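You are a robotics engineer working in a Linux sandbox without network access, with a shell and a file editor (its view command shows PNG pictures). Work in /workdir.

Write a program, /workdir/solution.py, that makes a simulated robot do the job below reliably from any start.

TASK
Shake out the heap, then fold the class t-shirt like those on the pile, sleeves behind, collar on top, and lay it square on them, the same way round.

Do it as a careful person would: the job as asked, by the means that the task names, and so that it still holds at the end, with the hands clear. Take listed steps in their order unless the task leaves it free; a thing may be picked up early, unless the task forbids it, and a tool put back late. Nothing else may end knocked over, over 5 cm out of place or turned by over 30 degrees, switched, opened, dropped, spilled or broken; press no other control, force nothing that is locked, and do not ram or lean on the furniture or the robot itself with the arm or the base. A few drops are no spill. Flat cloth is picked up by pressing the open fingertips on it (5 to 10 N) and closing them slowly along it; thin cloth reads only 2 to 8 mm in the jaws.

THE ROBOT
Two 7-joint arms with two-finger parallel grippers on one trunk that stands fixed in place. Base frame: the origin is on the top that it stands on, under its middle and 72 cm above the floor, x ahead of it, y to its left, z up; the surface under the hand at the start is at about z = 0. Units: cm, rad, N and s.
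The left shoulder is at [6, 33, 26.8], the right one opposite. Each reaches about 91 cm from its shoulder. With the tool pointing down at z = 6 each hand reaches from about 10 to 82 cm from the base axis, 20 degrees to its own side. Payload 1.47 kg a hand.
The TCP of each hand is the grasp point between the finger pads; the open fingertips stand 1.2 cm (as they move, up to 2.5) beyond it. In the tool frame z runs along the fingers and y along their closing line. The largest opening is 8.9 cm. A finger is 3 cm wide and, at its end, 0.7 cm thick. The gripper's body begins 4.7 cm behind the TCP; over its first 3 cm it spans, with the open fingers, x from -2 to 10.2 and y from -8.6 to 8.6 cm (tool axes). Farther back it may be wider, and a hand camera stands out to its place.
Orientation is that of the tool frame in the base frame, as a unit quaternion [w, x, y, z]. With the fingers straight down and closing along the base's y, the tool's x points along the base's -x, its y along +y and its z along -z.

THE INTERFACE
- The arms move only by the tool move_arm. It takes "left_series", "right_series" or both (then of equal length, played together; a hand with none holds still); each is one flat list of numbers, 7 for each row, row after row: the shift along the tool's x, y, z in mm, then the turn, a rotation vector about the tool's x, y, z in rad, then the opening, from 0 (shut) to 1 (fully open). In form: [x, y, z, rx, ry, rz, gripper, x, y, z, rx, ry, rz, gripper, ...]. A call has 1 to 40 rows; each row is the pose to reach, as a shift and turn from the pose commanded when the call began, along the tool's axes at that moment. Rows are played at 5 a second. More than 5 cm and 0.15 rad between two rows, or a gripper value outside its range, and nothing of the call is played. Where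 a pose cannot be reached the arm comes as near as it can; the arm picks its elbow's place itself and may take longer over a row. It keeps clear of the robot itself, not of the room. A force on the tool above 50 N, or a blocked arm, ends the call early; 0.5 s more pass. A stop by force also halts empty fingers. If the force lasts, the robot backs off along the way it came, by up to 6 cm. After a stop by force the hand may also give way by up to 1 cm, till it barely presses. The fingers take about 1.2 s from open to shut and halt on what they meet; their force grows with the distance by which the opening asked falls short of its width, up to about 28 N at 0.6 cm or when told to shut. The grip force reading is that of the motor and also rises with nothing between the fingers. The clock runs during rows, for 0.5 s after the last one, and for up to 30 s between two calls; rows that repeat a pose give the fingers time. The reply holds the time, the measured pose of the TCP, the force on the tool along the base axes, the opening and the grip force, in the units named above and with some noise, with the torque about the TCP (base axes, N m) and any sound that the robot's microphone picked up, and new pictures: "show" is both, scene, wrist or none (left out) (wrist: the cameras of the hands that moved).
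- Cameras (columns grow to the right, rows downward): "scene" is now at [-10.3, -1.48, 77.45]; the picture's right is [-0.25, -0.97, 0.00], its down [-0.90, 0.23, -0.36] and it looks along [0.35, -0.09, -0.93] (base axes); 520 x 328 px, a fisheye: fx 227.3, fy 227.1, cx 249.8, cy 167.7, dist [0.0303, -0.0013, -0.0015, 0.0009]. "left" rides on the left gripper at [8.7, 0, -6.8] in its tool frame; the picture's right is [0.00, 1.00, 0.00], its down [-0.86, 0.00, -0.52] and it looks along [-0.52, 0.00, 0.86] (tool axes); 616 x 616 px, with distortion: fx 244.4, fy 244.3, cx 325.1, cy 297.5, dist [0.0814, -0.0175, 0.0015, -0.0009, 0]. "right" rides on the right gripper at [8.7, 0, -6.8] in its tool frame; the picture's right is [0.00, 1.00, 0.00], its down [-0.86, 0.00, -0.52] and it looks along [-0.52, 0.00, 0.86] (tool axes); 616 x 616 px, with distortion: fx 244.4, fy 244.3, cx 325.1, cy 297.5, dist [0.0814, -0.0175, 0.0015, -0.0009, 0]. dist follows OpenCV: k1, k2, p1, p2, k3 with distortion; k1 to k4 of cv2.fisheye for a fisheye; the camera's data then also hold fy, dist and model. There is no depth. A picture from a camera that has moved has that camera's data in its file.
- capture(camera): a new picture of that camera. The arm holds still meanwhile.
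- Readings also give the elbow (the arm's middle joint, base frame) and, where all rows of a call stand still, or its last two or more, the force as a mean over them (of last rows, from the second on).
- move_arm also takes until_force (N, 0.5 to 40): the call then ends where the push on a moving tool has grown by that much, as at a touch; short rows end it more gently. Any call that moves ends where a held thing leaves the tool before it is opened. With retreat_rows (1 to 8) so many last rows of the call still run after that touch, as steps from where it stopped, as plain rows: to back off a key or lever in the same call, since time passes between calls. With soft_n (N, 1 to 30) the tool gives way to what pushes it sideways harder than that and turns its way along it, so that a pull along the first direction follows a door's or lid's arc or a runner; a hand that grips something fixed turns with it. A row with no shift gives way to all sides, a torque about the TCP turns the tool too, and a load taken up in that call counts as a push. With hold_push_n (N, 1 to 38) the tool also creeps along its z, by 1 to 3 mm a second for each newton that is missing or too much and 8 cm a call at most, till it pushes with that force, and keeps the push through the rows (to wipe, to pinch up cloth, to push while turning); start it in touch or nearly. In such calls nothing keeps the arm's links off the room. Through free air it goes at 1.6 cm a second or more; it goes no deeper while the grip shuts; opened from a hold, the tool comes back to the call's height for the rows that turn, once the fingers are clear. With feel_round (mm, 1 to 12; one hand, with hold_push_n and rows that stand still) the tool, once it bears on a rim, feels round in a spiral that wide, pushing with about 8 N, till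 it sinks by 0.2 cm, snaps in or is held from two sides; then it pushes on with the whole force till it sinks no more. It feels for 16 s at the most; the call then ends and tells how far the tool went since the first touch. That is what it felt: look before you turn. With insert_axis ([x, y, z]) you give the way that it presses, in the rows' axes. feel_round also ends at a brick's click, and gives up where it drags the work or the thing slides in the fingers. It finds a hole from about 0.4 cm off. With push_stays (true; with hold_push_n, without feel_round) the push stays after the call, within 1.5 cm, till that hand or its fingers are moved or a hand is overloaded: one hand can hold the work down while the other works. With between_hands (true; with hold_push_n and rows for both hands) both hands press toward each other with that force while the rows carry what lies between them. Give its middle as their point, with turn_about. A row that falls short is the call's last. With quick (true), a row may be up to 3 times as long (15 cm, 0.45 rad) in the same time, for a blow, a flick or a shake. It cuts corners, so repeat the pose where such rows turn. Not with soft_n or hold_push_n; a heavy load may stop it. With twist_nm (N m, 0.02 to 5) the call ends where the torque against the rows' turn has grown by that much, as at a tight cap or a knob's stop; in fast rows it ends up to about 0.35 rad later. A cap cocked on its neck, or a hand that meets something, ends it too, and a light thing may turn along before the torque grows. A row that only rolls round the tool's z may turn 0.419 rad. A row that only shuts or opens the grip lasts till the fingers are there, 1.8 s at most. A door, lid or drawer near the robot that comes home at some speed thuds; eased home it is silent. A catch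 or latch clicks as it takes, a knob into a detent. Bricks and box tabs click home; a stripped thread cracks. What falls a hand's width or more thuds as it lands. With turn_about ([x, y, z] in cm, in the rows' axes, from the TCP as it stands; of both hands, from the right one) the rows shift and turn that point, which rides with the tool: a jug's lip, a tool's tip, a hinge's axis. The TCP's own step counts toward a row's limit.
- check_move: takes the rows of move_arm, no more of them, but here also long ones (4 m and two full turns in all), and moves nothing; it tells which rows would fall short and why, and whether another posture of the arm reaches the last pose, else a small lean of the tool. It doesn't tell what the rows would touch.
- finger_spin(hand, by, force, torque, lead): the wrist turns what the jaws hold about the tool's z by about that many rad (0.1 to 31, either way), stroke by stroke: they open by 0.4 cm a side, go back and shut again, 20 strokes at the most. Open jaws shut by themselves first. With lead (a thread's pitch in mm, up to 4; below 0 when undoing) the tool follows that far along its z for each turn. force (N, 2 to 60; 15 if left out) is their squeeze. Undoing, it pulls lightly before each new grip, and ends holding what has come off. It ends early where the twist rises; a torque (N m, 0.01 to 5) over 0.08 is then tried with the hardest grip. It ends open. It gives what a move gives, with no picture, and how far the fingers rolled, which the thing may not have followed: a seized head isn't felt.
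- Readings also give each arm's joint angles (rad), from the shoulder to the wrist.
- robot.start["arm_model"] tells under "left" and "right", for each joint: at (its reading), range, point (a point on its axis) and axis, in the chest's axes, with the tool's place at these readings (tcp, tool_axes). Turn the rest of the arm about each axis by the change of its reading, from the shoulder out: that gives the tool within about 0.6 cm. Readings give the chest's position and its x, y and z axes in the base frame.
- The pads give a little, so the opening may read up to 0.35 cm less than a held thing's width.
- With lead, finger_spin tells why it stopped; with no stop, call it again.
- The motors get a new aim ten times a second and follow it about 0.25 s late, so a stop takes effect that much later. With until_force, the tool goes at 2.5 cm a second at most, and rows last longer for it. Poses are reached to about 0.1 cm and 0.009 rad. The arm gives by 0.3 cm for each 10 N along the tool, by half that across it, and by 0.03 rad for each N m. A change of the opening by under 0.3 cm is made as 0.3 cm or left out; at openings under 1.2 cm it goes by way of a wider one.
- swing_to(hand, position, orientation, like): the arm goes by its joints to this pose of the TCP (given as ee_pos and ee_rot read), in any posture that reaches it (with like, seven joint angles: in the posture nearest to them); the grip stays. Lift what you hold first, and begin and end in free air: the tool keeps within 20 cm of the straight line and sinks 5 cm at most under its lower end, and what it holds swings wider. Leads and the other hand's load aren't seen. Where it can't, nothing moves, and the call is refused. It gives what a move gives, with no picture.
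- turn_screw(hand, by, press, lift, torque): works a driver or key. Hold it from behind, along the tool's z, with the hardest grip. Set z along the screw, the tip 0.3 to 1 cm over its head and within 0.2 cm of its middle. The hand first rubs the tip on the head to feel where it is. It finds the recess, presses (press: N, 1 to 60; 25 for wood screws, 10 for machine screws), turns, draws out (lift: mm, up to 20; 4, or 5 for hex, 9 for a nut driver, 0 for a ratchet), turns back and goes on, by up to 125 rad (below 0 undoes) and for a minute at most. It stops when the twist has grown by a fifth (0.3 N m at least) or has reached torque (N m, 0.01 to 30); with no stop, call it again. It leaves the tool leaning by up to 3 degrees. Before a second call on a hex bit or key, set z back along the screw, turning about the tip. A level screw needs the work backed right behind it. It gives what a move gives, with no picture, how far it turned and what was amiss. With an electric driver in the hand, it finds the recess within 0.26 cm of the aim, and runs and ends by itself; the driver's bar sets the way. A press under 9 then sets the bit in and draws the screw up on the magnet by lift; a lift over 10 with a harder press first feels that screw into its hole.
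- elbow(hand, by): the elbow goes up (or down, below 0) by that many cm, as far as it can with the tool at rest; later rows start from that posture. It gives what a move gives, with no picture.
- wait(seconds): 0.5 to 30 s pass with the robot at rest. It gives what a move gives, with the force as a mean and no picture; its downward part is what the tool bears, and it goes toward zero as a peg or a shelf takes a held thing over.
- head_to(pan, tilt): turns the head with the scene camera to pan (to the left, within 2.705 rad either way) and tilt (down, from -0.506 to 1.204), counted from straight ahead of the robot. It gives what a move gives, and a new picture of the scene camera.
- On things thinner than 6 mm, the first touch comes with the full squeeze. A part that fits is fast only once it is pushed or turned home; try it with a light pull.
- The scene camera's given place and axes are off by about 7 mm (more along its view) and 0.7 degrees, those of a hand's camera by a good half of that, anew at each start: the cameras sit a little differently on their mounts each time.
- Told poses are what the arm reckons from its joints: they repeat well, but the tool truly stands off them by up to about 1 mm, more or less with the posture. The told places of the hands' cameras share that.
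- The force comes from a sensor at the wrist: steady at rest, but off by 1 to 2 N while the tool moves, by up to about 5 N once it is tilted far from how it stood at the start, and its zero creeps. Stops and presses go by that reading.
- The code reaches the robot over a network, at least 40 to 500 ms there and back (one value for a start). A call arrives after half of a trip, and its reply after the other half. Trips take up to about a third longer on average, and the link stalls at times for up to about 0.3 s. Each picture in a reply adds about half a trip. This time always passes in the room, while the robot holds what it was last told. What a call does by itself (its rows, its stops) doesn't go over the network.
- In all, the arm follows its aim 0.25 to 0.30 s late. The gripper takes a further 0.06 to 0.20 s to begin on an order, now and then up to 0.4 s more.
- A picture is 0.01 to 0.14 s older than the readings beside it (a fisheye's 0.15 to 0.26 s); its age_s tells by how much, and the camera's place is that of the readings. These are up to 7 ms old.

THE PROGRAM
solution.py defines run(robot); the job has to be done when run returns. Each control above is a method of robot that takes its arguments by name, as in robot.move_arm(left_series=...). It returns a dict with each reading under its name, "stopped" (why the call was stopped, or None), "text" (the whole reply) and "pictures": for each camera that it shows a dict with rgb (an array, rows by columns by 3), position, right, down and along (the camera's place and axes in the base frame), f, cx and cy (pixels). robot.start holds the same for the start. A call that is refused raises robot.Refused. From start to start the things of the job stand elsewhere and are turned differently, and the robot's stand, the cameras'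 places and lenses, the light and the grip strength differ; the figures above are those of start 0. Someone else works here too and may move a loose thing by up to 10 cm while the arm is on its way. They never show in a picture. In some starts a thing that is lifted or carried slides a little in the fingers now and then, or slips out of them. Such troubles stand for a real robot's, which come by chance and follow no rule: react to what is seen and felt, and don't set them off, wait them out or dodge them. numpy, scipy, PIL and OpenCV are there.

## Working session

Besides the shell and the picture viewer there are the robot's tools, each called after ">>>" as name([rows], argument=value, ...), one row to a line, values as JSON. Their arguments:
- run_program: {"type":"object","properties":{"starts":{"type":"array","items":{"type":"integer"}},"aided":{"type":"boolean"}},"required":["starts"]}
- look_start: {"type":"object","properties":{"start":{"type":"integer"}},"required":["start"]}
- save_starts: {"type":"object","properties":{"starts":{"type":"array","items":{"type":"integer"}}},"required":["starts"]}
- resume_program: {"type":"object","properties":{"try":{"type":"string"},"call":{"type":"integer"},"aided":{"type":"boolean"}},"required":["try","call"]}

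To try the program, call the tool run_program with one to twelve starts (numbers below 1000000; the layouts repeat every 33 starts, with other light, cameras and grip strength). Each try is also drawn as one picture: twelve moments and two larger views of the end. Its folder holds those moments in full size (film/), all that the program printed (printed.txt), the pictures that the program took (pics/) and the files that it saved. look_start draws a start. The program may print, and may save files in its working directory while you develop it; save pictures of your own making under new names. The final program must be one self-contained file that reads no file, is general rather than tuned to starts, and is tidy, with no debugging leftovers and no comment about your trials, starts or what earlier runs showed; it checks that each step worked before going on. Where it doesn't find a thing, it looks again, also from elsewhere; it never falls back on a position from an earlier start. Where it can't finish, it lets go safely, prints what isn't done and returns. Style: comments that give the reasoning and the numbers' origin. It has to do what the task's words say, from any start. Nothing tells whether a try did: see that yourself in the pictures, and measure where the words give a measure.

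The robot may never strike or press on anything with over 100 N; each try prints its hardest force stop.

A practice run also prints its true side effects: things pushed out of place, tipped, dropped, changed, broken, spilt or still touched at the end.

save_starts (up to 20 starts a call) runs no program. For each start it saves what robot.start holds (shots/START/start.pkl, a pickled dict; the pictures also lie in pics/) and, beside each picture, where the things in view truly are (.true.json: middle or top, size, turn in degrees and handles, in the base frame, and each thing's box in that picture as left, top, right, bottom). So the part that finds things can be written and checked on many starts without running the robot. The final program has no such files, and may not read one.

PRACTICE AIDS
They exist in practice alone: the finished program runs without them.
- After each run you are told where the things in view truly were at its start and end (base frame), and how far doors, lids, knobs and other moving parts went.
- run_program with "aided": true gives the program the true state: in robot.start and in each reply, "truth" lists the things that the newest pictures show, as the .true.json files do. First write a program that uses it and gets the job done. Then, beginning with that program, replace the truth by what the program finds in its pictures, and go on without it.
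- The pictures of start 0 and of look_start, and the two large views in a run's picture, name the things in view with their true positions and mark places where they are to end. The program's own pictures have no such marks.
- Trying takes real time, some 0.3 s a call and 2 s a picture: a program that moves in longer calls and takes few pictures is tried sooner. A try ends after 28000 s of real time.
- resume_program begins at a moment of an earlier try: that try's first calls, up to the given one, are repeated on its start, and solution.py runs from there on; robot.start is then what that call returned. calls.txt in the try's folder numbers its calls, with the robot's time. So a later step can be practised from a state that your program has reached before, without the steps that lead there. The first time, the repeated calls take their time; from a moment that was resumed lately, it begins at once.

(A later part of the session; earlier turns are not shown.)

```bash
cd /workdir; for s in runs/031_* runs/029_*; do echo "== $s"; grep "swing<set_elbow" -B1 $s/log.txt | grep -v '^--' | cut -c1-230 | paste - - | awk '{print}' | sed 's/\t/\n     /' | head -16; done | head -150
```

```text
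== runs/031_start168
40 [396 t=108.3 c=22] let_go<take_diagonal L 29.5,37.7,43.0,0.2,0.0,0.0 w2.96 F-0 q-0.1,-0.7,-0.1,1.9,-0.0,1.9,0.1 R 45.1,-15.1,9.6,0.2,0.3,-0.2 w2.99 F-0 q1.5,-0.1,-1.0,2.5,-0.6,0.7,0.8  
     41 [399 t=111.1 c=22] swing<set_elbow L 29.5,37.7,43.0,0.2,0.0,0.0 w2.96 F-0 q-0.1,-0.7,-0.1,1.9,-0.0,1.9,0.1 R 45.2,-15.0,9.7,0.2,0.3,-0.2 w2.99 F-0 q0.2,-0.1,0.3,2.5,-0.5,0.6,0.7  
61 [689 t=156.7 c=23] lay_down<spread L 3.9,-10.1,40.1,0.9,0.0,-0.0 w0.31 F-0 q0.7,-0.2,0.8,1.6,0.1,1.7,2.4 R 30.4,-31.8,40.1,2.5,-0.0,-0.0 w0.24 F0 q0.8,-0.8,-0.4,2.0,-0.3,1.9,-2.0  
     62 [701 t=158.8 c=23] swing<set_elbow L 3.9,-10.1,40.0,0.9,0.0,-0.0 w0.31 F-0 q1.6,-0.1,0.1,1.6,0.0,1.7,2.5 R 30.4,-31.8,40.1,2.5,-0.0,-0.0 w0.24 F0 q0.8,-0.8,-0.4,2.0,-0.3,1.9,-2.0  
164 [2110 t=420.5 c=30] set_elbow<slide L 16.2,12.5,9.6,-0.3,0.0,-0.0 w7.0 F0 q0.8,-0.8,0.3,3.0,0.3,1.0,0.6 R 29.6,-37.8,43.0,-0.2,0.0,0.0 w3.03 F0 q0.2,-0.7,-0.2,1.9,-0.1,1.9,0.2  
     165 [2112 t=422.4 c=30] swing<set_elbow L 16.2,12.5,9.6,-0.3,0.0,-0.0 w7.0 F0 q1.3,-0.8,-0.2,3.0,-0.2,0.9,1.0 R 29.6,-37.8,43.0,-0.2,0.0,0.0 w3.03 F0 q0.2,-0.7,-0.2,1.9,-0.1,1.9,0.2  
   room lifting_ways lr 66 -0.7 lean0 0.18
     178 [2273 t=447.6 c=32] swing<set_elbow L -6.6,14.9,23.0,-0.0,-0.0,0.0 w2.99 F0 q1.9,-1.0,0.2,2.7,0.2,1.4,2.0 R 29.6,-37.8,43.0,-0.2,0.0,0.0 w3.03 F-0 q0.2,-0.7,-0.2,1.9,-0.1,1.9,0.2  
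180 [2275 t=450.5 c=32] set_elbow<set_elbows L -6.6,14.9,23.0,-0.0,0.0,0.0 w2.99 F0 q1.3,-1.2,0.6,2.6,0.5,1.6,1.6 R 29.6,-37.8,43.0,-0.2,0.0,0.0 w3.03 F0 q0.2,-0.7,-0.2,1.9,-0.1,1.9,0.2  
     181 [2277 t=452.4 c=32] swing<set_elbow L -6.6,14.9,23.0,-0.0,0.0,-0.0 w2.99 F0 q1.3,-1.2,0.6,2.6,0.5,1.6,1.6 R 29.6,-37.8,43.0,-0.2,0.0,0.0 w3.03 F1 q-0.5,-0.7,0.1,1.9,0.1,1.9,-0.1  
202 [2729 t=506.3 c=33] set_elbow<set_elbows L -16.6,25.1,42.9,-2.8,-0.0,-0.0 w3.03 F-0 q1.8,-0.8,0.4,1.9,0.3,2.0,-0.5 R -16.3,-16.4,26.0,3.1,-0.0,-0.0 w2.99 F0 q-0.4,0.7,3.0,2.5,-0.1,1.4,-0.5  
     203 [2733 t=510.9 c=33] swing<set_elbow L -16.6,25.1,42.9,-2.8,-0.0,-0.0 w3.03 F0 q1.8,-0.8,0.4,1.9,0.3,2.0,-0.5 R -16.3,-16.4,26.0,3.1,-0.0,-0.0 w2.99 F0 q2.4,-0.7,0.0,2.5,0.0,1.4,-0.7  
== runs/031_start174
46 [413 t=101.1 c=23] let_go<take_diagonal L 29.5,37.7,43.0,0.2,-0.0,-0.0 w2.96 F0 q0.1,-0.7,-0.1,1.9,-0.1,1.9,0.1 R 45.4,-12.4,9.5,0.2,0.3,-0.2 w2.99 F-0 q1.6,-0.0,-1.0,2.4,-0.6,0.7,0.9  
     47 [414 t=103.3 c=23] swing<set_elbow L 29.5,37.7,43.0,0.2,0.0,-0.0 w2.96 F0 q0.1,-0.7,-0.1,1.9,-0.1,1.9,0.1 R 45.4,-12.4,9.5,0.2,0.3,-0.2 w2.99 F0 q0.8,-0.0,-0.2,2.4,-0.6,0.7,0.8  
65 [642 t=136.2 c=25] lay_down<spread L 5.4,-10.8,39.9,0.9,0.0,0.0 w0.2 F0 q0.5,-0.2,1.0,1.6,0.1,1.7,2.4 R 28.8,-30.0,40.0,0.9,0.0,-0.0 w0.24 F-0 q0.9,-0.9,-0.4,2.1,-0.3,1.9,-0.3  
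     66 [659 t=138.1 c=25] swing<set_elbow L 5.4,-10.8,39.9,0.9,0.0,0.0 w0.2 F-0 q1.5,-0.1,0.1,1.6,0.0,1.7,2.5 R 28.8,-29.9,40.0,0.9,0.0,-0.0 w0.24 F-0 q0.9,-0.8,-0.4,2.1,-0.3,1.9,-0.3  
99 [1112 t=204.6 c=28] shake<lay_down L 18.1,18.7,44.3,-0.3,-0.0,0.0 w0.36 F-0 q1.0,-0.8,-0.1,2.0,-0.0,2.0,0.7 R 44.2,11.8,44.4,-0.3,0.3,0.3 w0.36 F-1 q0.1,0.2,1.0,1.3,-0.2,1.3,1.3  
     100 [1136 t=206.5 c=28] swing<set_elbow L 18.1,18.7,44.3,-0.3,-0.0,0.0 w0.36 F-0 q1.0,-0.8,-0.1,2.0,-0.0,2.0,0.7 R 44.1,11.8,44.3,-0.3,0.3,0.3 w0.36 F-1 q0.8,0.1,0.0,1.3,-0.0,1.3,1.1  
152 [1669 t=304.7 c=31] set_elbow<set_elbows L -28.0,5.2,26.0,-2.4,0.0,0.0 w3.04 F1 q1.4,-0.3,1.0,2.0,0.2,1.3,-0.1 R 29.5,-37.8,42.9,-0.2,-0.0,0.0 w3.04 F0 q-0.4,-0.7,0.1,1.9,0.1,1.9,-0.1  
     153 [1671 t=306.6 c=31] swing<set_elbow L -27.9,5.1,26.0,-2.4,0.0,0.0 w3.04 F0 q2.4,-0.1,0.1,2.0,0.0,1.3,0.1 R 29.5,-37.8,42.9,-0.2,-0.0,0.0 w3.04 F0 q-0.4,-0.7,0.1,1.9,0.1,1.9,-0.1  
202 [2402 t=389.4 c=34] set_elbow<set_elbows L -16.6,25.0,42.9,-2.8,0.0,-0.0 w2.99 F0 q2.1,-0.7,0.3,1.9,0.2,1.9,-0.4 R -17.6,-13.3,25.9,3.1,-0.0,0.0 w2.96 F0 q-0.2,0.6,2.8,2.4,-0.2,1.4,-0.5  
     203 [2407 t=393.3 c=34] swing<set_elbow L -16.6,25.0,42.9,-2.8,0.0,-0.0 w2.99 F0 q2.1,-0.7,0.3,1.9,0.2,1.9,-0.4 R -17.5,-13.3,25.9,3.1,-0.0,0.0 w2.96 F0 q2.4,-0.6,0.0,2.4,0.0,1.3,-0.7  
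207 [2543 t=406.3 c=34] pinch<take_off_pile L -16.6,25.0,42.9,-2.8,0.0,-0.0 w2.99 F-0 q2.1,-0.7,0.3,1.9,0.2,1.9,-0.4 R -20.5,-6.2,9.7,3.1,0.0,-0.0 w0.2 F-0 q2.3,-0.1,0.1,2.5,0.0,0.8,-0.8  
     208 [2559 t=408.2 c=35] swing<set_elbow L -16.6,25.0,42.9,-2.8,0.0,-0.0 w2.99 F0 q2.1,-0.7,0.3,1.9,0.2,1.9,-0.4 R -20.5,-6.2,9.7,3.1,0.0,0.0 w0.2 F0 q1.5,-0.2,0.9,2.5,0.3,0.8,-1.0  
SAYS At 428 s: the folded shirt is to be redone.
     217 [2733 t=430.8 c=35] swing<set_elbow L -16.6,25.0,42.9,-2.8,0.0,-0.0 w2.99 F0 q2.1,-0.7,0.3,1.9,0.2,1.9,-0.4 R 45.4,-12.1,9.4,0.2,0.3,-0.2 w2.99 F0 q1.2,-0.0,-0.6,2.4,-0.6,0.7,0.8  
305 [3950 t=630.8 c=41] lay_down<spread L 4.3,-9.8,40.1,0.9,-0.0,-0.0 w0.24 F-0 q0.4,-0.3,1.0,1.6,0.2,1.7,2.3 R 30.0,-31.0,40.0,0.9,-0.0,-0.0 w0.2 F-0 q1.0,-0.9,-0.4,2.0,-0.4,1.9,-0.3  
     306 [3963 t=632.7 c=41] swing<set_elbow L 4.4,-9.8,40.0,0.9,0.0,-0.0 w0.24 F-0 q1.5,-0.1,0.1,1.6,0.0,1.7,2.5 R 30.1,-31.0,40.0,0.9,-0.0,-0.0 w0.2 F-0 q1.0,-0.9,-0.4,2.0,-0.4,1.9,-0.3  
== runs/031_start177
120 [1566 t=288.1 c=28] shake<lay_down L 18.9,18.5,44.3,-0.3,-0.0,0.0 w0.34 F-0 q0.4,-0.8,0.2,1.9,0.1,2.0,0.3 R 44.7,10.3,44.3,-0.3,0.2,0.3 w0.42 F1 q0.1,0.2,0.9,1.3,-0.2,1.4,1.3  
     121 [1576 t=289.9 c=28] swing<set_elbow L 18.9,18.5,44.3,-0.3,-0.0,0.0 w0.34 F-0 q0.4,-0.8,0.2,1.9,0.1,2.0,0.3 R 44.7,10.3,44.3,-0.3,0.3,0.3 w0.42 F0 q0.8,0.1,0.0,1.3,-0.0,1.4,1.2  
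   hem [-1] 29.7
     125 [1638 t=300.5 c=29] swing<set_elbow L 9.0,-13.1,8.6,-0.3,0.0,-0.0 w2.96 F0 q1.5,0.1,0.0,2.2,-0.0,0.8,1.2 R 33.3,-20.4,8.3,-0.3,0.1,-0.1 w3.0 F0 q0.6,-0.4,-0.1,2.8,-0.3,0.7,1.0  
256 [3444 t=602.3 c=39] set_elbow<slide L 16.9,13.0,9.5,-0.2,0.0,0.0 w6.99 F-0 q0.8,-0.8,0.3,3.0,0.3,1.0,0.6 R 29.5,-37.7,43.0,-0.2,-0.0,0.0 w3.04 F0 q0.4,-0.7,-0.3,1.9,-0.2,1.9,0.3  
     257 [3445 t=603.7 c=39] swing<set_elbow L 16.9,13.0,9.5,-0.2,0.0,0.0 w6.99 F-0 q1.2,-0.8,-0.2,3.0,-0.2,0.9,1.0 R 29.5,-37.7,43.0,-0.2,-0.0,0.0 w3.04 F1 q0.4,-0.7,-0.3,1.9,-0.2,1.9,0.3  
271 [3634 t=624.4 c=40] set_elbow<set_elbows L -6.6,13.6,23.0,0.0,0.0,-0.0 w2.96 F-0 q2.3,-0.9,-0.1,2.7,-0.1,1.4,2.3 R 29.5,-37.7,43.0,-0.2,-0.0,0.0 w3.04 F0 q0.4,-0.7,-0.3,1.9,-0.2,1.9,0.3  
     272 [3644 t=625.8 c=40] swing<set_elbow L -6.6,13.7,23.0,-0.0,0.0,-0.0 w2.96 F-0 q1.8,-0.9,0.2,2.7,0.2,1.4,1.9 R 29.5,-37.6,43.0,-0.2,-0.0,0.0 w3.04 F-0 q0.4,-0.7,-0.3,1.9,-0.2,1.9,0.3  
274 [3664 t=628.4 c=40] set_elbow<set_elbows L -6.6,13.7,23.0,0.0,0.0,0.0 w2.96 F-0 q1.3,-1.1,0.6,2.6,0.5,1.6,1.5 R 29.5,-37.7,43.0,-0.2,-0.0,0.0 w3.04 F0 q0.2,-0.7,-0.2,1.9,-0.1,1.9,0.2  
     275 [3676 t=629.9 c=40] swing<set_elbow L -6.6,13.7,23.0,0.0,0.0,0.0 w2.96 F-0 q1.3,-1.1,0.6,2.6,0.5,1.6,1.5 R 29.5,-37.7,43.1,-0.2,-0.0,0.0 w3.04 F0 q-0.5,-0.7,0.1,1.9,0.1,1.9,-0.1  
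302 [4094 t=678.8 c=41] set_elbow<set_elbows L -16.5,24.9,43.0,-2.8,-0.0,-0.0 w3.0 F-1 q0.1,0.7,2.9,1.9,-0.2,1.9,0.2 R -19.6,-7.5,26.0,4.7,0.0,0.0 w3.0 F0 q-0.3,0.4,2.8,2.3,-0.2,1.3,-2.2  
     303 [4097 t=682.9 c=41] swing<set_elbow L -16.5,24.9,43.0,-2.8,-0.0,-0.0 w3.0 F-0 q0.1,0.7,2.9,1.9,-0.2,1.9,0.2 R -19.6,-7.5,26.0,4.7,0.0,0.0 w3.0 F0 q2.3,-0.4,0.0,2.3,0.0,1.3,-2.4  
== runs/031_start179
29 [497 t=90.2 c=22] let_go<take_diagonal L 29.5,37.8,43.0,0.2,-0.0,0.0 w2.96 F-0 q0.0,-0.7,-0.1,1.9,-0.1,1.9,0.1 R -20.3,-12.6,10.1,0.2,-0.0,-0.0 w2.99 F0 q-0.2,0.4,2.6,2.7,-0.2,0.8,2.5  
     30 [503 t=94.2 c=22] swing<set_elbow L 29.5,37.8,43.0,0.2,-0.0,0.0 w2.96 F-0 q0.0,-0.7,-0.1,1.9,-0.1,1.9,0.1 R -20.3,-12.6,10.1,0.2,-0.0,0.0 w2.99 F-0 q2.4,-0.3,0.1,2.7,0.0,0.8,2.2  
53 [1196 t=156.4 c=23] shake<lay_down L -56.9,40.2,39.8,-4.8,-0.3,0.0 w0.43 F0 q2.7,0.5,0.9,1.1,-0.4,1.4,-1.3 R -61.0,-0.5,39.8,-0.1,-0.6,0.3 w0.29 F-0 q2.5,0.5,0.2,1.1,-0.1,0.9,2.8  
     54 [1212 t=158.1 c=23] swing<set_elbow L -56.9,40.1,39.9,-4.8,-0.3,0.0 w0.43 F0 q3.0,0.3,0.3,1.1,-0.1,1.4,-1.5 R -60.9,-0.5,40.0,-0.1,-0.6,0.3 w0.29 F0 q2.5,0.5,0.2,1.1,-0.1,0.9,2.8  
72 [1554 t=208.0 c=26] set_elbow<set_elbows L -18.6,33.3,9.5,-3.2,0.0,0.0 w2.96 F-0 q2.9,-0.7,0.3,2.9,0.2,0.9,-0.3 R -21.8,-1.0,9.9,3.0,0.0,0.0 w3.04 F-0 q2.1,-0.0,0.2,2.4,-0.0,0.8,-0.8  
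     73 [1557 t=210.6 c=26] swing<set_elbow L -18.6,33.3,9.5,-3.2,0.0,0.0 w2.96 F-0 q2.9,-0.7,0.3,2.9,0.2,0.9,-0.3 R -21.8,-1.0,9.9,3.0,0.0,0.0 w3.04 F-0 q0.8,-0.1,1.5,2.4,0.2,0.8,-0.9  
92 [1828 t=263.8 c=30] set_elbow<set_elbows L -42.5,22.7,23.0,-3.9,-0.0,0.0 w2.96 F0 q2.5,0.1,0.5,1.9,-0.0,1.2,-1.0 R -16.5,-24.9,43.0,2.8,-0.0,-0.0 w2.96 F-0 q0.1,0.7,2.9,1.9,-0.1,1.9,0.2  
     93 [1832 t=268.0 c=30] swing<set_elbow L -42.5,22.7,23.0,-3.9,-0.0,0.0 w2.96 F0 q2.5,0.1,0.5,1.9,-0.0,1.2,-1.0 R -16.5,-24.9,43.0,2.8,0.0,0.0 w2.96 F-1 q2.7,-0.7,0.1,1.9,0.0,1.9,-0.1  
100 [2010 t=291.8 c=31] shake<lay_down L -64.6,34.0,36.0,-3.2,-0.3,0.0 w0.41 F0 q2.9,0.8,0.6,0.6,-0.4,1.5,0.0 R -66.5,6.8,36.0,3.1,-0.6,0.4 w0.32 F-1 q2.7,1.0,-0.1,0.4,0.0,1.1,-0.4  right hand out of reach, approached as far as th
     101 [2019 t=292.8 c=31] swing<set_elbow L -64.5,34.0,36.0,-3.2,-0.3,0.0 w0.41 F1 q2.9,0.8,0.6,0.6,-0.4,1.5,0.0 R -66.5,6.9,36.1,3.0,-0.6,0.4 w0.32 F0 q2.7,1.0,-0.1,0.4,0.0,1.1,-0.4  
102 [2029 t=294.2 c=31] swing<set_elbow L -64.5,34.0,36.0,-3.2,-0.3,0.0 w0.41 F1 q2.9,0.8,0.6,0.6,-0.4,1.5,0.0 R -66.4,7.0,36.0,3.0,-0.6,0.4 w0.32 F-1 q2.7,1.0,-0.2,0.4,0.1,1.1,-0.4  
     
== runs/031_start181
138 [1742 t=339.1 c=29] set_elbow<set_elbows L 29.5,37.8,42.9,0.2,-0.0,-0.0 w2.89 F0 q-0.5,-0.7,0.1,1.9,0.1,1.9,-0.2 R 33.0,-2.3,9.3,1.0,0.0,-0.0 w6.97 F0 q2.2,-0.2,-1.4,2.4,-0.3,0.8,0.0  
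     139 [1744 t=341.4 c=29] swing<set_elbow L 29.5,37.8,42.9,0.2,-0.0,-0.0 w2.89 F0 q-0.5,-0.7,0.1,1.9,0.1,1.9,-0.2 R 33.0,-2.3,9.3,1.0,0.0,0.0 w6.97 F0 q0.8,-0.0,0.0,2.4,-0.0,0.7,-0.2  
151 [1890 t=362.1 c=29] set_elbow<slide L 16.0,13.1,9.6,-0.2,-0.0,0.0 w7.05 F0 q1.0,-0.8,0.1,3.0,0.1,0.9,0.8 R 29.5,-37.8,42.9,-0.2,-0.0,0.0 w3.0 F0 q-0.3,-0.7,0.0,1.9,0.0,1.9,-0.0  
     152 [1891 t=363.2 c=29] swing<set_elbow L 16.1,13.1,9.6,-0.2,-0.0,0.0 w7.05 F0 q1.3,-0.8,-0.2,3.0,-0.2,1.0,1.0 R 29.5,-37.8,42.9,-0.2,-0.0,0.0 w3.0 F0 q-0.3,-0.7,0.0,1.9,0.0,1.9,-0.0  
166 [2022 t=386.3 c=31] set_elbow<set_elbows L -7.9,16.4,23.0,0.0,-0.0,-0.0 w3.05 F0 q2.4,-1.0,-0.1,2.7,-0.1,1.4,2.4 R 29.5,-37.8,42.9,-0.2,-0.0,0.0 w3.0 F1 q-0.3,-0.7,0.0,1.9,0.0,1.9,-0.0  
     167 [2023 t=387.4 c=31] swing<set_elbow L -7.9,16.4,23.0,0.0,-0.0,0.0 w3.05 F0 q2.4,-1.0,-0.1,2.7,-0.1,1.4,2.4 R 29.5,-37.7,42.9,-0.2,-0.0,0.0 w3.0 F1 q-0.5,-0.7,0.1,1.9,0.1,1.9,-0.1  
194 [2553 t=452.2 c=32] shake<draw_out L -16.5,24.9,43.0,-2.8,-0.0,0.0 w2.97 F0 q2.2,-0.7,0.3,1.9,0.2,1.9,-0.3 R 17.8,5.8,49.0,-1.4,-0.0,-0.0 w0.19 F0 q0.2,-0.1,1.0,1.2,0.1,2.0,2.6  
     195 [2563 t=454.3 c=32] swing<set_elbow L -16.5,24.9,43.0,-2.8,-0.0,0.0 w2.97 F0 q2.2,-0.7,0.3,1.9,0.2,1.9,-0.3 R 17.8,5.8,49.0,-1.4,-0.0,-0.0 w0.19 F0 q1.1,-0.0,0.2,1.2,0.0,2.0,2.6  
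284 [3749 t=662.4 c=40] lay_down<lay_by_hem L 13.8,-4.8,44.3,-0.6,0.0,-0.0 w0.41 F0 q0.4,-0.3,0.7,1.5,0.2,1.8,0.5 R 34.8,-19.8,44.4,2.5,-0.0,0.0 w0.43 F0 q0.3,-0.4,0.1,1.7,0.0,1.8,-2.1  
     285 [3760 t=664.2 c=40] swing<set_elbow L 13.8,-4.8,44.4,-0.6,0.0,-0.0 w0.41 F0 q1.3,-0.2,0.0,1.5,0.0,1.8,0.7 R 34.9,-19.7,44.4,2.5,-0.0,0.0 w0.43 F0 q0.3,-0.4,0.1,1.7,0.0,1.8,-2.1  
300 [3999 t=707.3 c=42] set_elbow<set_elbows L 30.0,35.2,40.0,-2.6,0.0,0.1 w0.41 F0 q0.4,-0.8,-0.2,2.1,-0.2,1.8,-2.4 R 3.4,18.0,40.0,0.6,-0.0,0.1 w0.35 F0 q0.6,0.3,1.3,1.3,-0.3,1.6,1.2  
     301 [4016 t=710.4 c=42] swing<set_elbow L 30.0,35.3,40.0,-2.6,0.0,0.1 w0.41 F1 q0.4,-0.8,-0.2,2.1,-0.2,1.8,-2.4 R 3.4,17.9,40.0,0.6,-0.0,0.1 w0.35 F0 q1.6,0.1,0.0,1.4,-0.0,1.6,1.0  
386 [4756 t=896.5 c=46] follow<travel L 16.4,12.5,9.6,-0.1,0.0,0.0 w6.99 F0 q1.0,-0.8,0.2,3.0,0.1,0.9,0.9 R -16.6,-25.0,43.0,2.8,-0.0,0.0 w2.97 F1 q2.6,-0.7,0.1,1.9,0.1,1.9,-0.1  
     387 [4758 t=897.8 c=46] swing<set_elbow L 16.4,12.5,9.7,-0.1,0.0,0.0 w6.99 F0 q1.3,-0.8,-0.2,3.0,-0.2,0.9,1.1 R -16.6,-25.0,43.0,2.8,-0.0,0.0 w2.97 F1 q2.6,-0.7,0.1,1.9,0.1,1.9,-0.1  
400 [4886 t=916.8 c=48] set_elbow<set_elbows L -8.1,16.2,23.0,-0.0,0.0,0.0 w3.05 F0 q2.4,-0.9,-0.1,2.7,-0.1,1.4,2.4 R -16.6,-25.0,43.0,2.8,-0.0,0.0 w2.97 F1 q2.6,-0.7,0.1,1.9,0.1,1.9,-0.1  
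     401 [4889 t=918.1 c=48] swing<set_elbow L -8.0,16.1,23.0,-0.0,0.0,0.0 w3.05 F0 q2.0,-1.0,0.2,2.7,0.2,1.4,2.1 R -16.6,-25.0,43.0,2.8,-0.0,0.0 w2.97 F1 q2.6,-0.7,0.1,1.9,0.1,1.9,-0.1  
== runs/031_start184
41 [363 t=101.1 c=22] shake<draw_out L 29.5,37.8,43.0,0.2,0.0,0.0 w2.95 F0 q-0.4,-0.7,0.1,1.9,0.1,1.9,-0.1 R 23.9,10.3,49.1,-1.6,0.0,0.1 w0.43 F-1 q2.2,0.2,-1.2,1.1,0.2,1.9,2.6  
     42 [381 t=103.4 c=22] swing<set_elbow L 29.5,37.8,43.1,0.2,0.0,0.0 w2.95 F0 q-0.4,-0.7,0.1,1.9,0.1,1.9,-0.1 R 23.9,10.3,49.1,-1.6,0.0,0.1 w0.43 F-1 q1.2,0.1,-0.1,1.1,0.0,1.9,2.7  
54 [557 t=134.4 c=23] shake<draw_out L 26.8,-12.5,49.1,1.0,0.1,-0.2 w0.41 F-0 q0.2,0.1,1.0,1.1,-0.1,1.7,2.2 R 29.5,-37.9,43.0,-0.2,0.0,-0.0 w3.04 F0 q0.6,-0.8,-0.4,1.9,-0.3,1.9,0.4  
     55 [569 t=136.4 c=23] swing<set_elbow L 26.8,-12.5,49.0,1.0,0.1,-0.2 w0.41 F-0 q1.1,0.1,0.1,1.1,0.0,1.7,2.1 R 29.5,-37.8,43.0,-0.2,0.0,-0.0 w3.04 F0 q0.6,-0.8,-0.4,1.9,-0.3,1.9,0.4  
   station -3.6,13.6 162
     199 [2787 t=481.3 c=33] swing<set_elbow L 29.5,37.7,42.9,0.2,-0.0,0.0 w2.95 F0 q-0.7,-0.7,0.2,1.9,0.2,1.9,-0.2 R -30.5,-9.6,26.0,0.0,0.0,0.0 w2.95 F-0 q2.5,-0.2,0.1,2.0,0.0,1.3,2.6  
217 [2945 t=514.2 c=34] set_elbow<slide L 17.2,13.2,9.5,-0.3,-0.0,-0.0 w7.0 F0 q0.9,-0.8,0.2,3.0,0.1,0.9,0.7 R 29.5,-37.7,43.0,-0.2,0.0,-0.0 w2.95 F-0 q0.3,-0.7,-0.2,1.9,-0.2,1.9,0.3  
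     218 [2946 t=515.5 c=34] swing<set_elbow L 17.3,13.2,9.6,-0.3,0.0,-0.0 w7.0 F0 q1.2,-0.8,-0.2,3.0,-0.2,0.9,0.9 R 29.5,-37.7,43.0,-0.2,0.0,-0.0 w2.95 F-0 q0.3,-0.7,-0.2,1.9,-0.2,1.9,0.3  
   room lifting_ways lr 51 0.2 lean0 0.14
     231 [3125 t=536.3 c=35] swing<set_elbow L -6.6,20.6,23.0,-0.0,0.0,-0.0 w3.04 F0 q2.1,-1.1,0.1,2.7,0.1,1.5,2.2 R 29.5,-37.7,43.0,-0.2,0.0,-0.0 w2.95 F0 q0.3,-0.7,-0.2,1.9,-0.2,1.9,0.3  
233 [3143 t=539.0 c=35] set_elbow<set_elbows L -6.6,20.5,23.0,-0.0,0.0,-0.0 w3.04 F0 q1.7,-1.3,0.4,2.7,0.4,1.7,1.8 R 29.5,-37.7,43.0,-0.2,0.0,-0.0 w2.95 F0 q0.0,-0.7,-0.1,1.9,-0.1,1.9,0.1  
     234 [3156 t=540.5 c=35] swing<set_elbow L -6.6,20.5,23.0,-0.0,0.0,-0.0 w3.04 F0 q1.7,-1.3,0.4,2.7,0.4,1.7,1.8 R 29.5,-37.7,43.0,-0.2,0.0,-0.0 w2.95 F0 q-0.5,-0.7,0.1,2.0,0.1,1.9,-0.1  
252 [3503 t=575.1 c=36] set_elbow<set_elbows L -10.5,21.8,21.0,-4.6,0.0,0.1 w0.99 F-0 q2.5,-1.0,-0.0,2.7,0.1,1.4,-2.1 R -13.9,10.5,21.0,4.4,0.4,0.0 w1.25 F-0 q0.2,-0.9,1.5,1.8,0.6,1.5,-2.8  
     253 [3511 t=576.2 c=36] swing<set_elbow L -10.5,21.7,21.0,-4.6,0.0,0.1 w0.99 F0 q2.2,-1.0,0.2,2.7,0.2,1.5,-2.3 R -13.9,10.5,21.0,4.4,0.4,0.0 w1.25 F-0 q0.2,-0.9,1.5,1.8,0.6,1.5,-2.8  
   RESULT t=595 []
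     262 [3710 t=598.7 c=36] swing<set_elbow L -16.6,24.9,43.1,-2.8,0.0,-0.0 w3.04 F0 q0.2,0.7,2.9,1.9,-0.2,1.9,0.3 R -25.4,-7.2,26.0,3.9,0.0,0.0 w2.95 F-0 q2.4,-0.2,0.1,2.1,0.0,1.3,-1.5  
== runs/031_start185
157 [1848 t=360.2 c=30] set_elbow<set_elbows L 29.5,37.8,43.0,0.2,-0.0,0.0 w3.04 F-0 q-0.7,-0.7,0.2,1.9,0.2,1.9,-0.2 R 30.7,-6.2,9.1,0.9,0.0,0.0 w6.96 F0 q1.8,-0.3,-1.0,2.6,-0.4,0.8,0.2  
     158 [1849 t=362.1 c=30] swing<set_elbow L 29.5,37.8,43.0,0.2,-0.0,0.0 w3.04 F-0 q-0.7,-0.7,0.2,1.9,0.2,1.9,-0.2 R 30.7,-6.3,9.1,0.9,0.0,-0.0 w6.96 F-0 q0.8,-0.2,0.0,2.6,-0.0,0.7,-0.0  
171 [1997 t=384.8 c=31] set_elbow<slide L 17.2,12.6,9.6,-0.2,0.0,0.0 w7.04 F0 q0.8,-0.8,0.3,3.0,0.3,0.9,0.7 R 29.4,-37.7,43.0,-0.2,0.0,0.0 w3.04 F-0 q-0.2,-0.7,0.0,1.9,0.0,1.9,-0.0  
     172 [1999 t=386.2 c=31] swing<set_elbow L 17.2,12.6,9.6,-0.2,0.0,0.0 w7.04 F-0 q1.3,-0.8,-0.2,3.0,-0.2,0.9,1.0 R 29.4,-37.7,43.0,-0.2,0.0,0.0 w3.04 F-0 q-0.2,-0.7,0.0,1.9,0.0,1.9,-0.0  
186 [2169 t=408.4 c=33] set_elbow<set_elbows L -6.6,16.3,22.9,-0.0,-0.0,-0.0 w3.0 F-1 q2.5,-1.0,-0.2,2.7,-0.1,1.4,2.4 R 29.4,-37.7,43.0,-0.2,0.0,0.0 w3.04 F-0 q-0.2,-0.7,0.0,1.9,0.0,1.9,-0.0  
     187 [2171 t=409.9 c=33] swing<set_elbow L -6.6,16.2,22.9,-0.0,-0.0,-0.0 w3.0 F-0 q1.9,-1.0,0.2,2.7,0.2,1.5,2.0 R 29.4,-37.6,43.0,-0.2,0.0,0.0 w3.04 F0 q-0.2,-0.7,0.0,1.9,0.0,1.9,-0.0  
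188 [2172 t=411.2 c=33] set_elbow<set_elbows L -6.6,16.2,23.0,-0.0,-0.0,-0.0 w3.0 F-0 q1.4,-1.2,0.5,2.7,0.5,1.6,1.6 R 29.4,-37.7,43.0,-0.2,0.0,0.0 w3.04 F-0 q-0.2,-0.7,0.0,1.9,0.0,1.9,-0.0  
     189 [2175 t=413.1 c=33] swing<set_elbow L -6.6,16.2,22.9,-0.0,-0.0,-0.0 w3.0 F-1 q1.4,-1.2,0.5,2.7,0.5,1.6,1.6 R 29.4,-37.7,43.0,-0.2,0.0,0.0 w3.04 F0 q-0.4,-0.7,0.1,1.9,0.1,1.9,-0.1  
213 [2616 t=461.7 c=33] set_elbow<set_elbows L -16.7,25.1,43.0,-2.8,0.0,0.0 w3.0 F-0 q1.4,-1.0,0.5,1.9,0.5,2.1,-0.9 R -19.1,-9.9,26.1,3.1,-0.0,0.0 w3.04 F-0 q-0.3,0.5,2.8,2.3,-0.2,1.3,-0.6  
     214 [2621 t=465.7 c=33] swing<set_elbow L -16.7,25.0,43.0,-2.8,0.0,0.0 w3.0 F-0 q1.4,-1.0,0.5,1.9,0.5,2.1,-0.9 R -19.1,-9.9,26.0,3.1,-0.0,0.0 w3.04 F-0 q2.3,-0.5,0.1,2.3,0.0,1.3,-0.8  
218 [2815 t=478.6 c=33] pinch<take_off_pile L -16.7,25.1,43.0,-2.8,0.0,0.0 w3.0 F-0 q1.4,-1.0,0.5,1.9,0.5,2.1,-0.9 R -22.0,-10.0,9.7,3.1,0.0,0.0 w0.24 F-0 q2.3,-0.2,0.2,2.6,0.0,0.8,-0.7  
     219 [2834 t=480.3 c=34] swing<set_elbow L -16.7,25.1,43.0,-2.8,0.0,0.0 w3.0 F-0 q1.4,-1.0,0.5,1.9,0.5,2.1,-0.9 R -22.0,-9.9,9.7,3.1,-0.0,0.0 w0.24 F-0 q1.7,-0.3,0.8,2.6,0.3,0.8,-0.9  
281 [3759 t=636.0 c=38] lay_down<spread L 45.0,23.9,39.8,0.5,-0.0,-0.0 w0.32 F-1 q1.2,-0.3,-0.8,1.7,-0.2,1.7,0.9 R 58.6,-2.7,40.1,2.1,0.2,0.1 w0.24 F-0 q0.8,0.3,-0.4,1.1,0.1,1.5,-1.6  
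     282 [3768 t=638.0 c=38] swing<set_elbow L 45.1,23.8,39.8,0.5,-0.0,0.0 w0.32 F-1 q0.2,-0.2,-0.0,1.7,-0.0,1.7,0.7 R 58.6,-2.7,40.1,2.1,0.2,0.1 w0.24 F-0 q0.8,0.3,-0.4,1.1,0.1,1.5,-1.6  
414 [5463 t=972.2 c=48] lay_down<lay_by_hem L 13.9,-7.6,44.4,-0.7,0.0,-0.0 w0.32 F-0 q0.4,-0.2,0.8,1.5,0.1,1.8,0.6 R 33.2,-23.7,44.2,2.5,-0.0,0.0 w0.36 F-1 q0.2,-0.5,0.1,1.8,0.1,1.9,-2.2  
     415 [5471 t=974.1 c=48] swing<set_elbow L 13.9,-7.6,44.4,-0.7,0.0,-0.0 w0.32 F-0 q1.4,-0.1,0.0,1.5,-0.0,1.8,0.7 R 33.3,-23.7,44.2,2.5,-0.0,0.0 w0.36 F-1 q0.2,-0.5,0.1,1.8,0.1,1.9,-2.2  
== runs/031_start189
38 [375 t=98.5 c=24] let_go<take_diagonal L 29.6,37.8,43.1,0.2,0.0,0.0 w2.96 F0 q-0.1,-0.7,-0.1,1.9,-0.0,1.9,0.1 R 45.1,-14.9,9.5,0.2,0.3,-0.2 w3.0 F0 q1.7,-0.1,-1.1,2.5,-0.7,0.7,0.8  
     39 [378 t=101.2 c=24] swing<set_elbow L 29.5,37.8,43.1,0.2,0.0,0.0 w2.96 F-0 q-0.1,-0.7,-0.1,1.9,-0.0,1.9,0.1 R 45.2,-14.9,9.5,0.2,0.3,-0.2 w3.0 F0 q0.2,-0.1,0.3,2.5,-0.5,0.6,0.7  
74 [904 t=183.3 c=27] set_elbow<set_elbows L 4.0,-10.2,39.9,0.9,0.0,0.0 w0.28 F-0 q0.6,-0.2,0.9,1.6,0.1,1.7,2.4 R 30.3,-31.6,40.0,2.5,0.0,-0.0 w0.2 F-0 q0.7,-0.8,-0.3,2.0,-0.2,1.8,-2.0  
     75 [919 t=185.4 c=27] swing<set_elbow L 3.9,-10.2,39.9,0.9,0.0,0.0 w0.28 F-0 q1.5,-0.1,0.1,1.6,0.0,1.7,2.5 R 30.3,-31.6,40.0,2.5,0.0,-0.0 w0.2 F0 q0.7,-0.8,-0.3,2.0,-0.2,1.8,-2.0  
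145 [1841 t=349.7 c=30] set_elbow<set_elbows L 34.5,25.0,30.7,0.6,0.1,-0.0 w4.04 F-0 q2.9,0.8,-2.8,2.4,0.3,1.4,0.6 R 31.7,-4.1,17.9,-1.6,0.1,-0.0 w4.08 F0 q0.7,-0.3,0.1,2.4,-0.0,1.0,2.5  
     146 [1851 t=354.1 c=30] swing<set_elbow L 34.5,25.1,30.7,0.6,0.1,-0.0 w4.04 F0 q0.3,-0.7,-0.0,2.4,-0.0,1.4,0.9 R 31.7,-4.1,17.9,-1.6,0.1,-0.0 w4.08 F0 q0.7,-0.3,0.1,2.4,-0.0,1.0,2.5  
169 [1974 t=396.0 c=31] set_elbow<slide L 17.0,12.8,9.6,-0.2,0.0,0.0 w7.0 F0 q0.9,-0.8,0.2,3.0,0.2,0.9,0.8 R 29.5,-37.7,43.0,-0.2,-0.0,-0.0 w3.04 F-0 q0.7,-0.8,-0.4,1.9,-0.3,2.0,0.5  
     170 [1975 t=397.5 c=31] swing<set_elbow L 17.0,12.8,9.6,-0.2,0.0,0.0 w7.0 F0 q1.2,-0.8,-0.2,3.0,-0.2,0.9,1.0 R 29.5,-37.7,43.0,-0.2,-0.0,-0.0 w3.04 F-0 q0.7,-0.8,-0.4,1.9,-0.3,2.0,0.5  
184 [2199 t=421.3 c=33] set_elbow<set_elbows L -6.5,13.7,23.0,-0.0,-0.0,0.0 w3.0 F0 q2.2,-0.9,-0.0,2.7,-0.0,1.4,2.2 R 29.5,-37.7,43.0,-0.2,-0.0,-0.0 w3.04 F-0 q0.7,-0.8,-0.4,1.9,-0.3,2.0,0.5  
     185 [2210 t=422.8 c=33] swing<set_elbow L -6.6,13.7,23.0,-0.0,-0.0,0.0 w3.0 F0 q1.8,-0.9,0.2,2.7,0.2,1.4,1.9 R 29.5,-37.7,43.0,-0.2,-0.0,-0.0 w3.04 F-0 q0.7,-0.8,-0.4,1.9,-0.3,2.0,0.5  
187 [2227 t=425.8 c=33] set_elbow<set_elbows L -6.5,13.7,23.0,-0.0,-0.0,0.0 w3.0 F0 q1.3,-1.1,0.6,2.6,0.5,1.6,1.5 R 29.5,-37.7,43.0,-0.2,-0.0,-0.0 w3.04 F0 q0.4,-0.7,-0.3,1.9,-0.2,1.9,0.3  
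     188 [2240 t=427.8 c=33] swing<set_elbow L -6.5,13.7,23.0,-0.0,-0.0,0.0 w3.0 F0 q1.3,-1.1,0.6,2.6,0.5,1.6,1.5 R 29.5,-37.7,43.0,-0.2,-0.0,-0.0 w3.04 F-0 q-0.5,-0.7,0.1,1.9,0.1,1.9,-0.1  
210 [2738 t=479.1 c=34] set_elbow<set_elbows L -16.5,25.0,43.0,-2.8,-0.0,-0.0 w3.04 F0 q2.1,-0.8,0.3,1.9,0.3,1.9,-0.4 R -16.4,-10.4,26.0,3.9,0.0,0.0 w3.04 F-0 q-0.3,0.6,2.7,2.4,-0.2,1.3,-1.3  
     211 [2742 t=483.4 c=34] swing<set_elbow L -16.5,25.0,43.0,-2.8,-0.0,-0.0 w3.04 F0 q2.1,-0.8,0.3,1.9,0.3,1.9,-0.4 R -16.4,-10.4,26.0,3.9,0.0,0.0 w3.04 F0 q2.3,-0.6,0.0,2.4,0.0,1.3,-1.6  
263 [3776 t=618.0 c=37] lay_down<spread L 4.1,-10.3,40.0,0.9,-0.0,-0.0 w0.28 F-0 q0.6,-0.2,0.9,1.6,0.1,1.7,2.4 R 30.0,-31.5,40.0,2.5,0.0,0.0 w0.32 F-0 q1.1,-0.9,-0.5,2.0,-0.4,1.9,-1.8  
     264 [3793 t=620.1 c=37] swing<set_elbow L 4.2,-10.3,40.0,0.9,-0.0,-0.0 w0.28 F0 q1.6,-0.1,0.1,1.6,0.0,1.7,2.5 R 30.0,-31.6,40.0,2.5,0.0,0.0 w0.32 F-1 q1.1,-0.9,-0.5,2.0,-0.4,1.9,-1.8  
== runs/031_start191
26 [51 t=45.2 c=5] follow<travel L -30.0,10.5,26.0,0.0,-0.0,0.0 w2.99 F0 q1.7,-0.3,0.8,2.1,0.2,1.3,2.4 R 29.4,-37.7,43.0,-0.2,-0.0,-0.0 w3.04 F0 q-0.0,-0.7,-0.1,1.9,-0.1,1.9,0.1  
     28 [59 t=48.3 c=6] swing<set_elbow L -30.0,10.5,26.0,0.0,-0.0,0.0 w2.99 F0 q2.6,-0.2,-0.0,2.1,0.0,1.3,2.6 R 29.4,-37.7,43.0,-0.2,-0.0,-0.0 w3.04 F0 q-0.0,-0.7,-0.1,1.9,-0.1,1.9,0.1  
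214 [2790 t=513.8 c=36] set_elbow<set_elbows L 29.5,37.7,42.9,0.2,-0.0,0.0 w2.97 F0 q-0.2,-0.7,-0.0,1.9,-0.0,1.9,0.0 R 30.2,-4.6,9.0,0.9,-0.0,-0.0 w6.97 F0 q1.9,-0.3,-1.0,2.5,-0.3,0.8,0.2  
     215 [2792 t=515.8 c=36] swing<set_elbow L 29.5,37.7,42.9,0.2,-0.0,0.0 w2.97 F1 q-0.2,-0.7,-0.0,1.9,-0.0,1.9,0.0 R 30.2,-4.6,9.0,0.9,-0.0,-0.0 w6.97 F0 q0.8,-0.1,0.0,2.5,-0.0,0.7,-0.0  
227 [2945 t=537.8 c=36] set_elbow<slide L 16.4,13.0,9.5,-0.3,0.0,-0.0 w6.99 F1 q1.0,-0.8,0.1,3.0,0.1,0.9,0.7 R 29.5,-37.7,42.9,-0.2,0.0,-0.0 w2.99 F0 q-0.2,-0.7,0.0,2.0,0.0,1.9,-0.0  
     228 [2948 t=539.1 c=36] swing<set_elbow L 16.4,13.0,9.5,-0.3,0.0,-0.0 w6.99 F1 q1.3,-0.8,-0.2,3.0,-0.2,0.9,1.0 R 29.5,-37.7,42.9,-0.2,0.0,-0.0 w2.99 F1 q-0.2,-0.7,0.0,2.0,0.0,1.9,-0.0  
   room lifting_ways lr 38 1.1 lean0 0.03
     241 [3135 t=560.7 c=37] swing<set_elbow L -10.7,16.2,23.0,-0.0,0.0,-0.0 w3.04 F0 q2.6,-0.9,-0.2,2.6,-0.1,1.4,2.5 R 29.5,-37.7,42.9,-0.2,0.0,-0.0 w2.99 F0 q-0.4,-0.7,0.1,1.9,0.1,1.9,-0.1  
246 [3216 t=571.2 c=37] follow<travel L -14.3,24.7,13.5,-5.0,0.0,0.0 w5.96 F0 q2.7,-0.9,0.0,2.9,0.1,1.1,-2.3 R -18.2,1.9,14.8,4.4,0.0,0.0 w5.96 F0 q0.8,-0.5,1.3,2.3,0.5,1.0,-2.6  right hand out of reach, approached as far as the a
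     247 [3218 t=572.3 c=37] swing<set_elbow L -14.2,24.7,13.5,-5.0,0.0,0.0 w5.96 F0 q2.5,-0.9,0.2,2.9,0.2,1.1,-2.4 R -18.2,1.9,14.7,4.4,0.0,0.0 w5.96 F0 q0.8,-0.5,1.3,2.3,0.5,1.0,-2.6  
   RESULT t=604 []
     263 [3495 t=607.9 c=38] swing<set_elbow L -16.6,24.9,43.0,-2.8,-0.0,0.0 w2.99 F1 q2.1,-0.7,0.3,1.9,0.2,1.9,-0.4 R -33.0,0.8,25.9,4.7,0.0,0.0 w2.97 F1 q2.4,0.1,0.1,1.7,-0.0,1.3,-2.3  
== runs/031_start192
135 [1857 t=350.0 c=31] set_elbow<set_elbows L 1.3,-11.3,8.8,-0.4,-0.3,0.1 w3.01 F0 q-1.1,-0.2,2.6,2.1,0.5,1.0,0.9 R 31.7,-9.9,9.0,0.5,0.0,-0.0 w3.04 F0 q1.3,-0.3,-0.6,2.6,-0.2,0.8,0.4  
     136 [1861 t=354.0 c=31] swing<set_elbow L 1.3,-11.4,8.9,-0.4,-0.3,0.1 w3.01 F0 q1.4,0.2,0.1,2.2,0.3,1.0,1.0 R 31.7,-9.9,9.0,0.5,0.0,-0.0 w3.04 F0 q1.3,-0.3,-0.6,2.6,-0.2,0.8,0.4  
175 [2686 t=465.5 c=36] lay_down<lay_by_hem L 12.3,-9.1,44.3,-0.8,0.0,-0.0 w0.36 F0 q0.2,-0.2,1.1,1.4,0.2,1.8,0.5 R 30.1,-27.1,44.3,2.4,0.0,-0.0 w0.4 F0 q1.3,-0.8,-0.5,1.9,-0.4,2.0,-1.5  
     176 [2706 t=468.1 c=36] swing<set_elbow L 12.3,-9.2,44.3,-0.8,0.0,-0.0 w0.36 F-0 q1.4,-0.1,0.1,1.4,-0.0,1.8,0.6 R 30.1,-27.1,44.3,2.4,0.0,-0.0 w0.4 F0 q1.3,-0.8,-0.5,1.9,-0.4,2.0,-1.5  
243 [3576 t=635.0 c=39] set_elbow<slide L 16.5,12.6,9.6,-0.2,-0.0,-0.0 w7.0 F0 q1.0,-0.8,0.1,3.0,0.1,0.9,0.8 R 29.5,-37.8,43.0,-0.2,0.0,-0.0 w3.01 F0 q0.2,-0.7,-0.2,1.9,-0.1,1.9,0.2  
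     244 [3577 t=636.6 c=39] swing<set_elbow L 16.5,12.6,9.6,-0.2,-0.0,-0.0 w7.0 F0 q1.3,-0.8,-0.2,3.0,-0.2,0.9,1.0 R 29.5,-37.8,43.0,-0.2,0.0,-0.0 w3.01 F0 q0.2,-0.7,-0.2,1.9,-0.1,1.9,0.2  
258 [3746 t=661.7 c=41] set_elbow<set_elbows L -9.5,16.2,23.0,-0.0,-0.0,-0.0 w2.95 F0 q2.6,-0.9,-0.2,2.7,-0.2,1.4,2.5 R 29.5,-37.8,43.0,-0.2,0.0,-0.0 w3.01 F1 q0.2,-0.7,-0.2,1.9,-0.1,1.9,0.2  
     259 [3748 t=663.6 c=41] swing<set_elbow L -9.5,16.2,23.0,-0.0,-0.0,-0.0 w2.95 F0 q2.6,-0.9,-0.2,2.7,-0.2,1.4,2.5 R 29.5,-37.7,43.0,-0.2,0.0,-0.0 w3.01 F1 q-0.5,-0.7,0.1,1.9,0.1,1.9,-0.1  
   RESULT t=706 []
     275 [4108 t=711.0 c=41] swing<set_elbow L -16.6,25.0,43.0,-2.8,0.0,-0.0 w2.95 F0 q2.3,-0.7,0.3,1.9,0.2,1.9,-0.3 R -29.7,-2.4,25.9,4.7,0.0,-0.0 w3.01 F1 q-0.6,0.0,3.1,1.9,-0.0,1.3,-2.3  
== runs/031_start194
151 [1811 t=337.8 c=30] follow<travel L 16.2,12.6,9.6,-0.1,-0.0,-0.0 w6.98 F1 q1.0,-0.8,0.1,3.0,0.1,0.9,0.9 R -16.6,-25.0,43.0,2.8,-0.0,0.0 w2.96 F0 q2.6,-0.7,0.1,1.9,0.1,1.9,-0.1  
```

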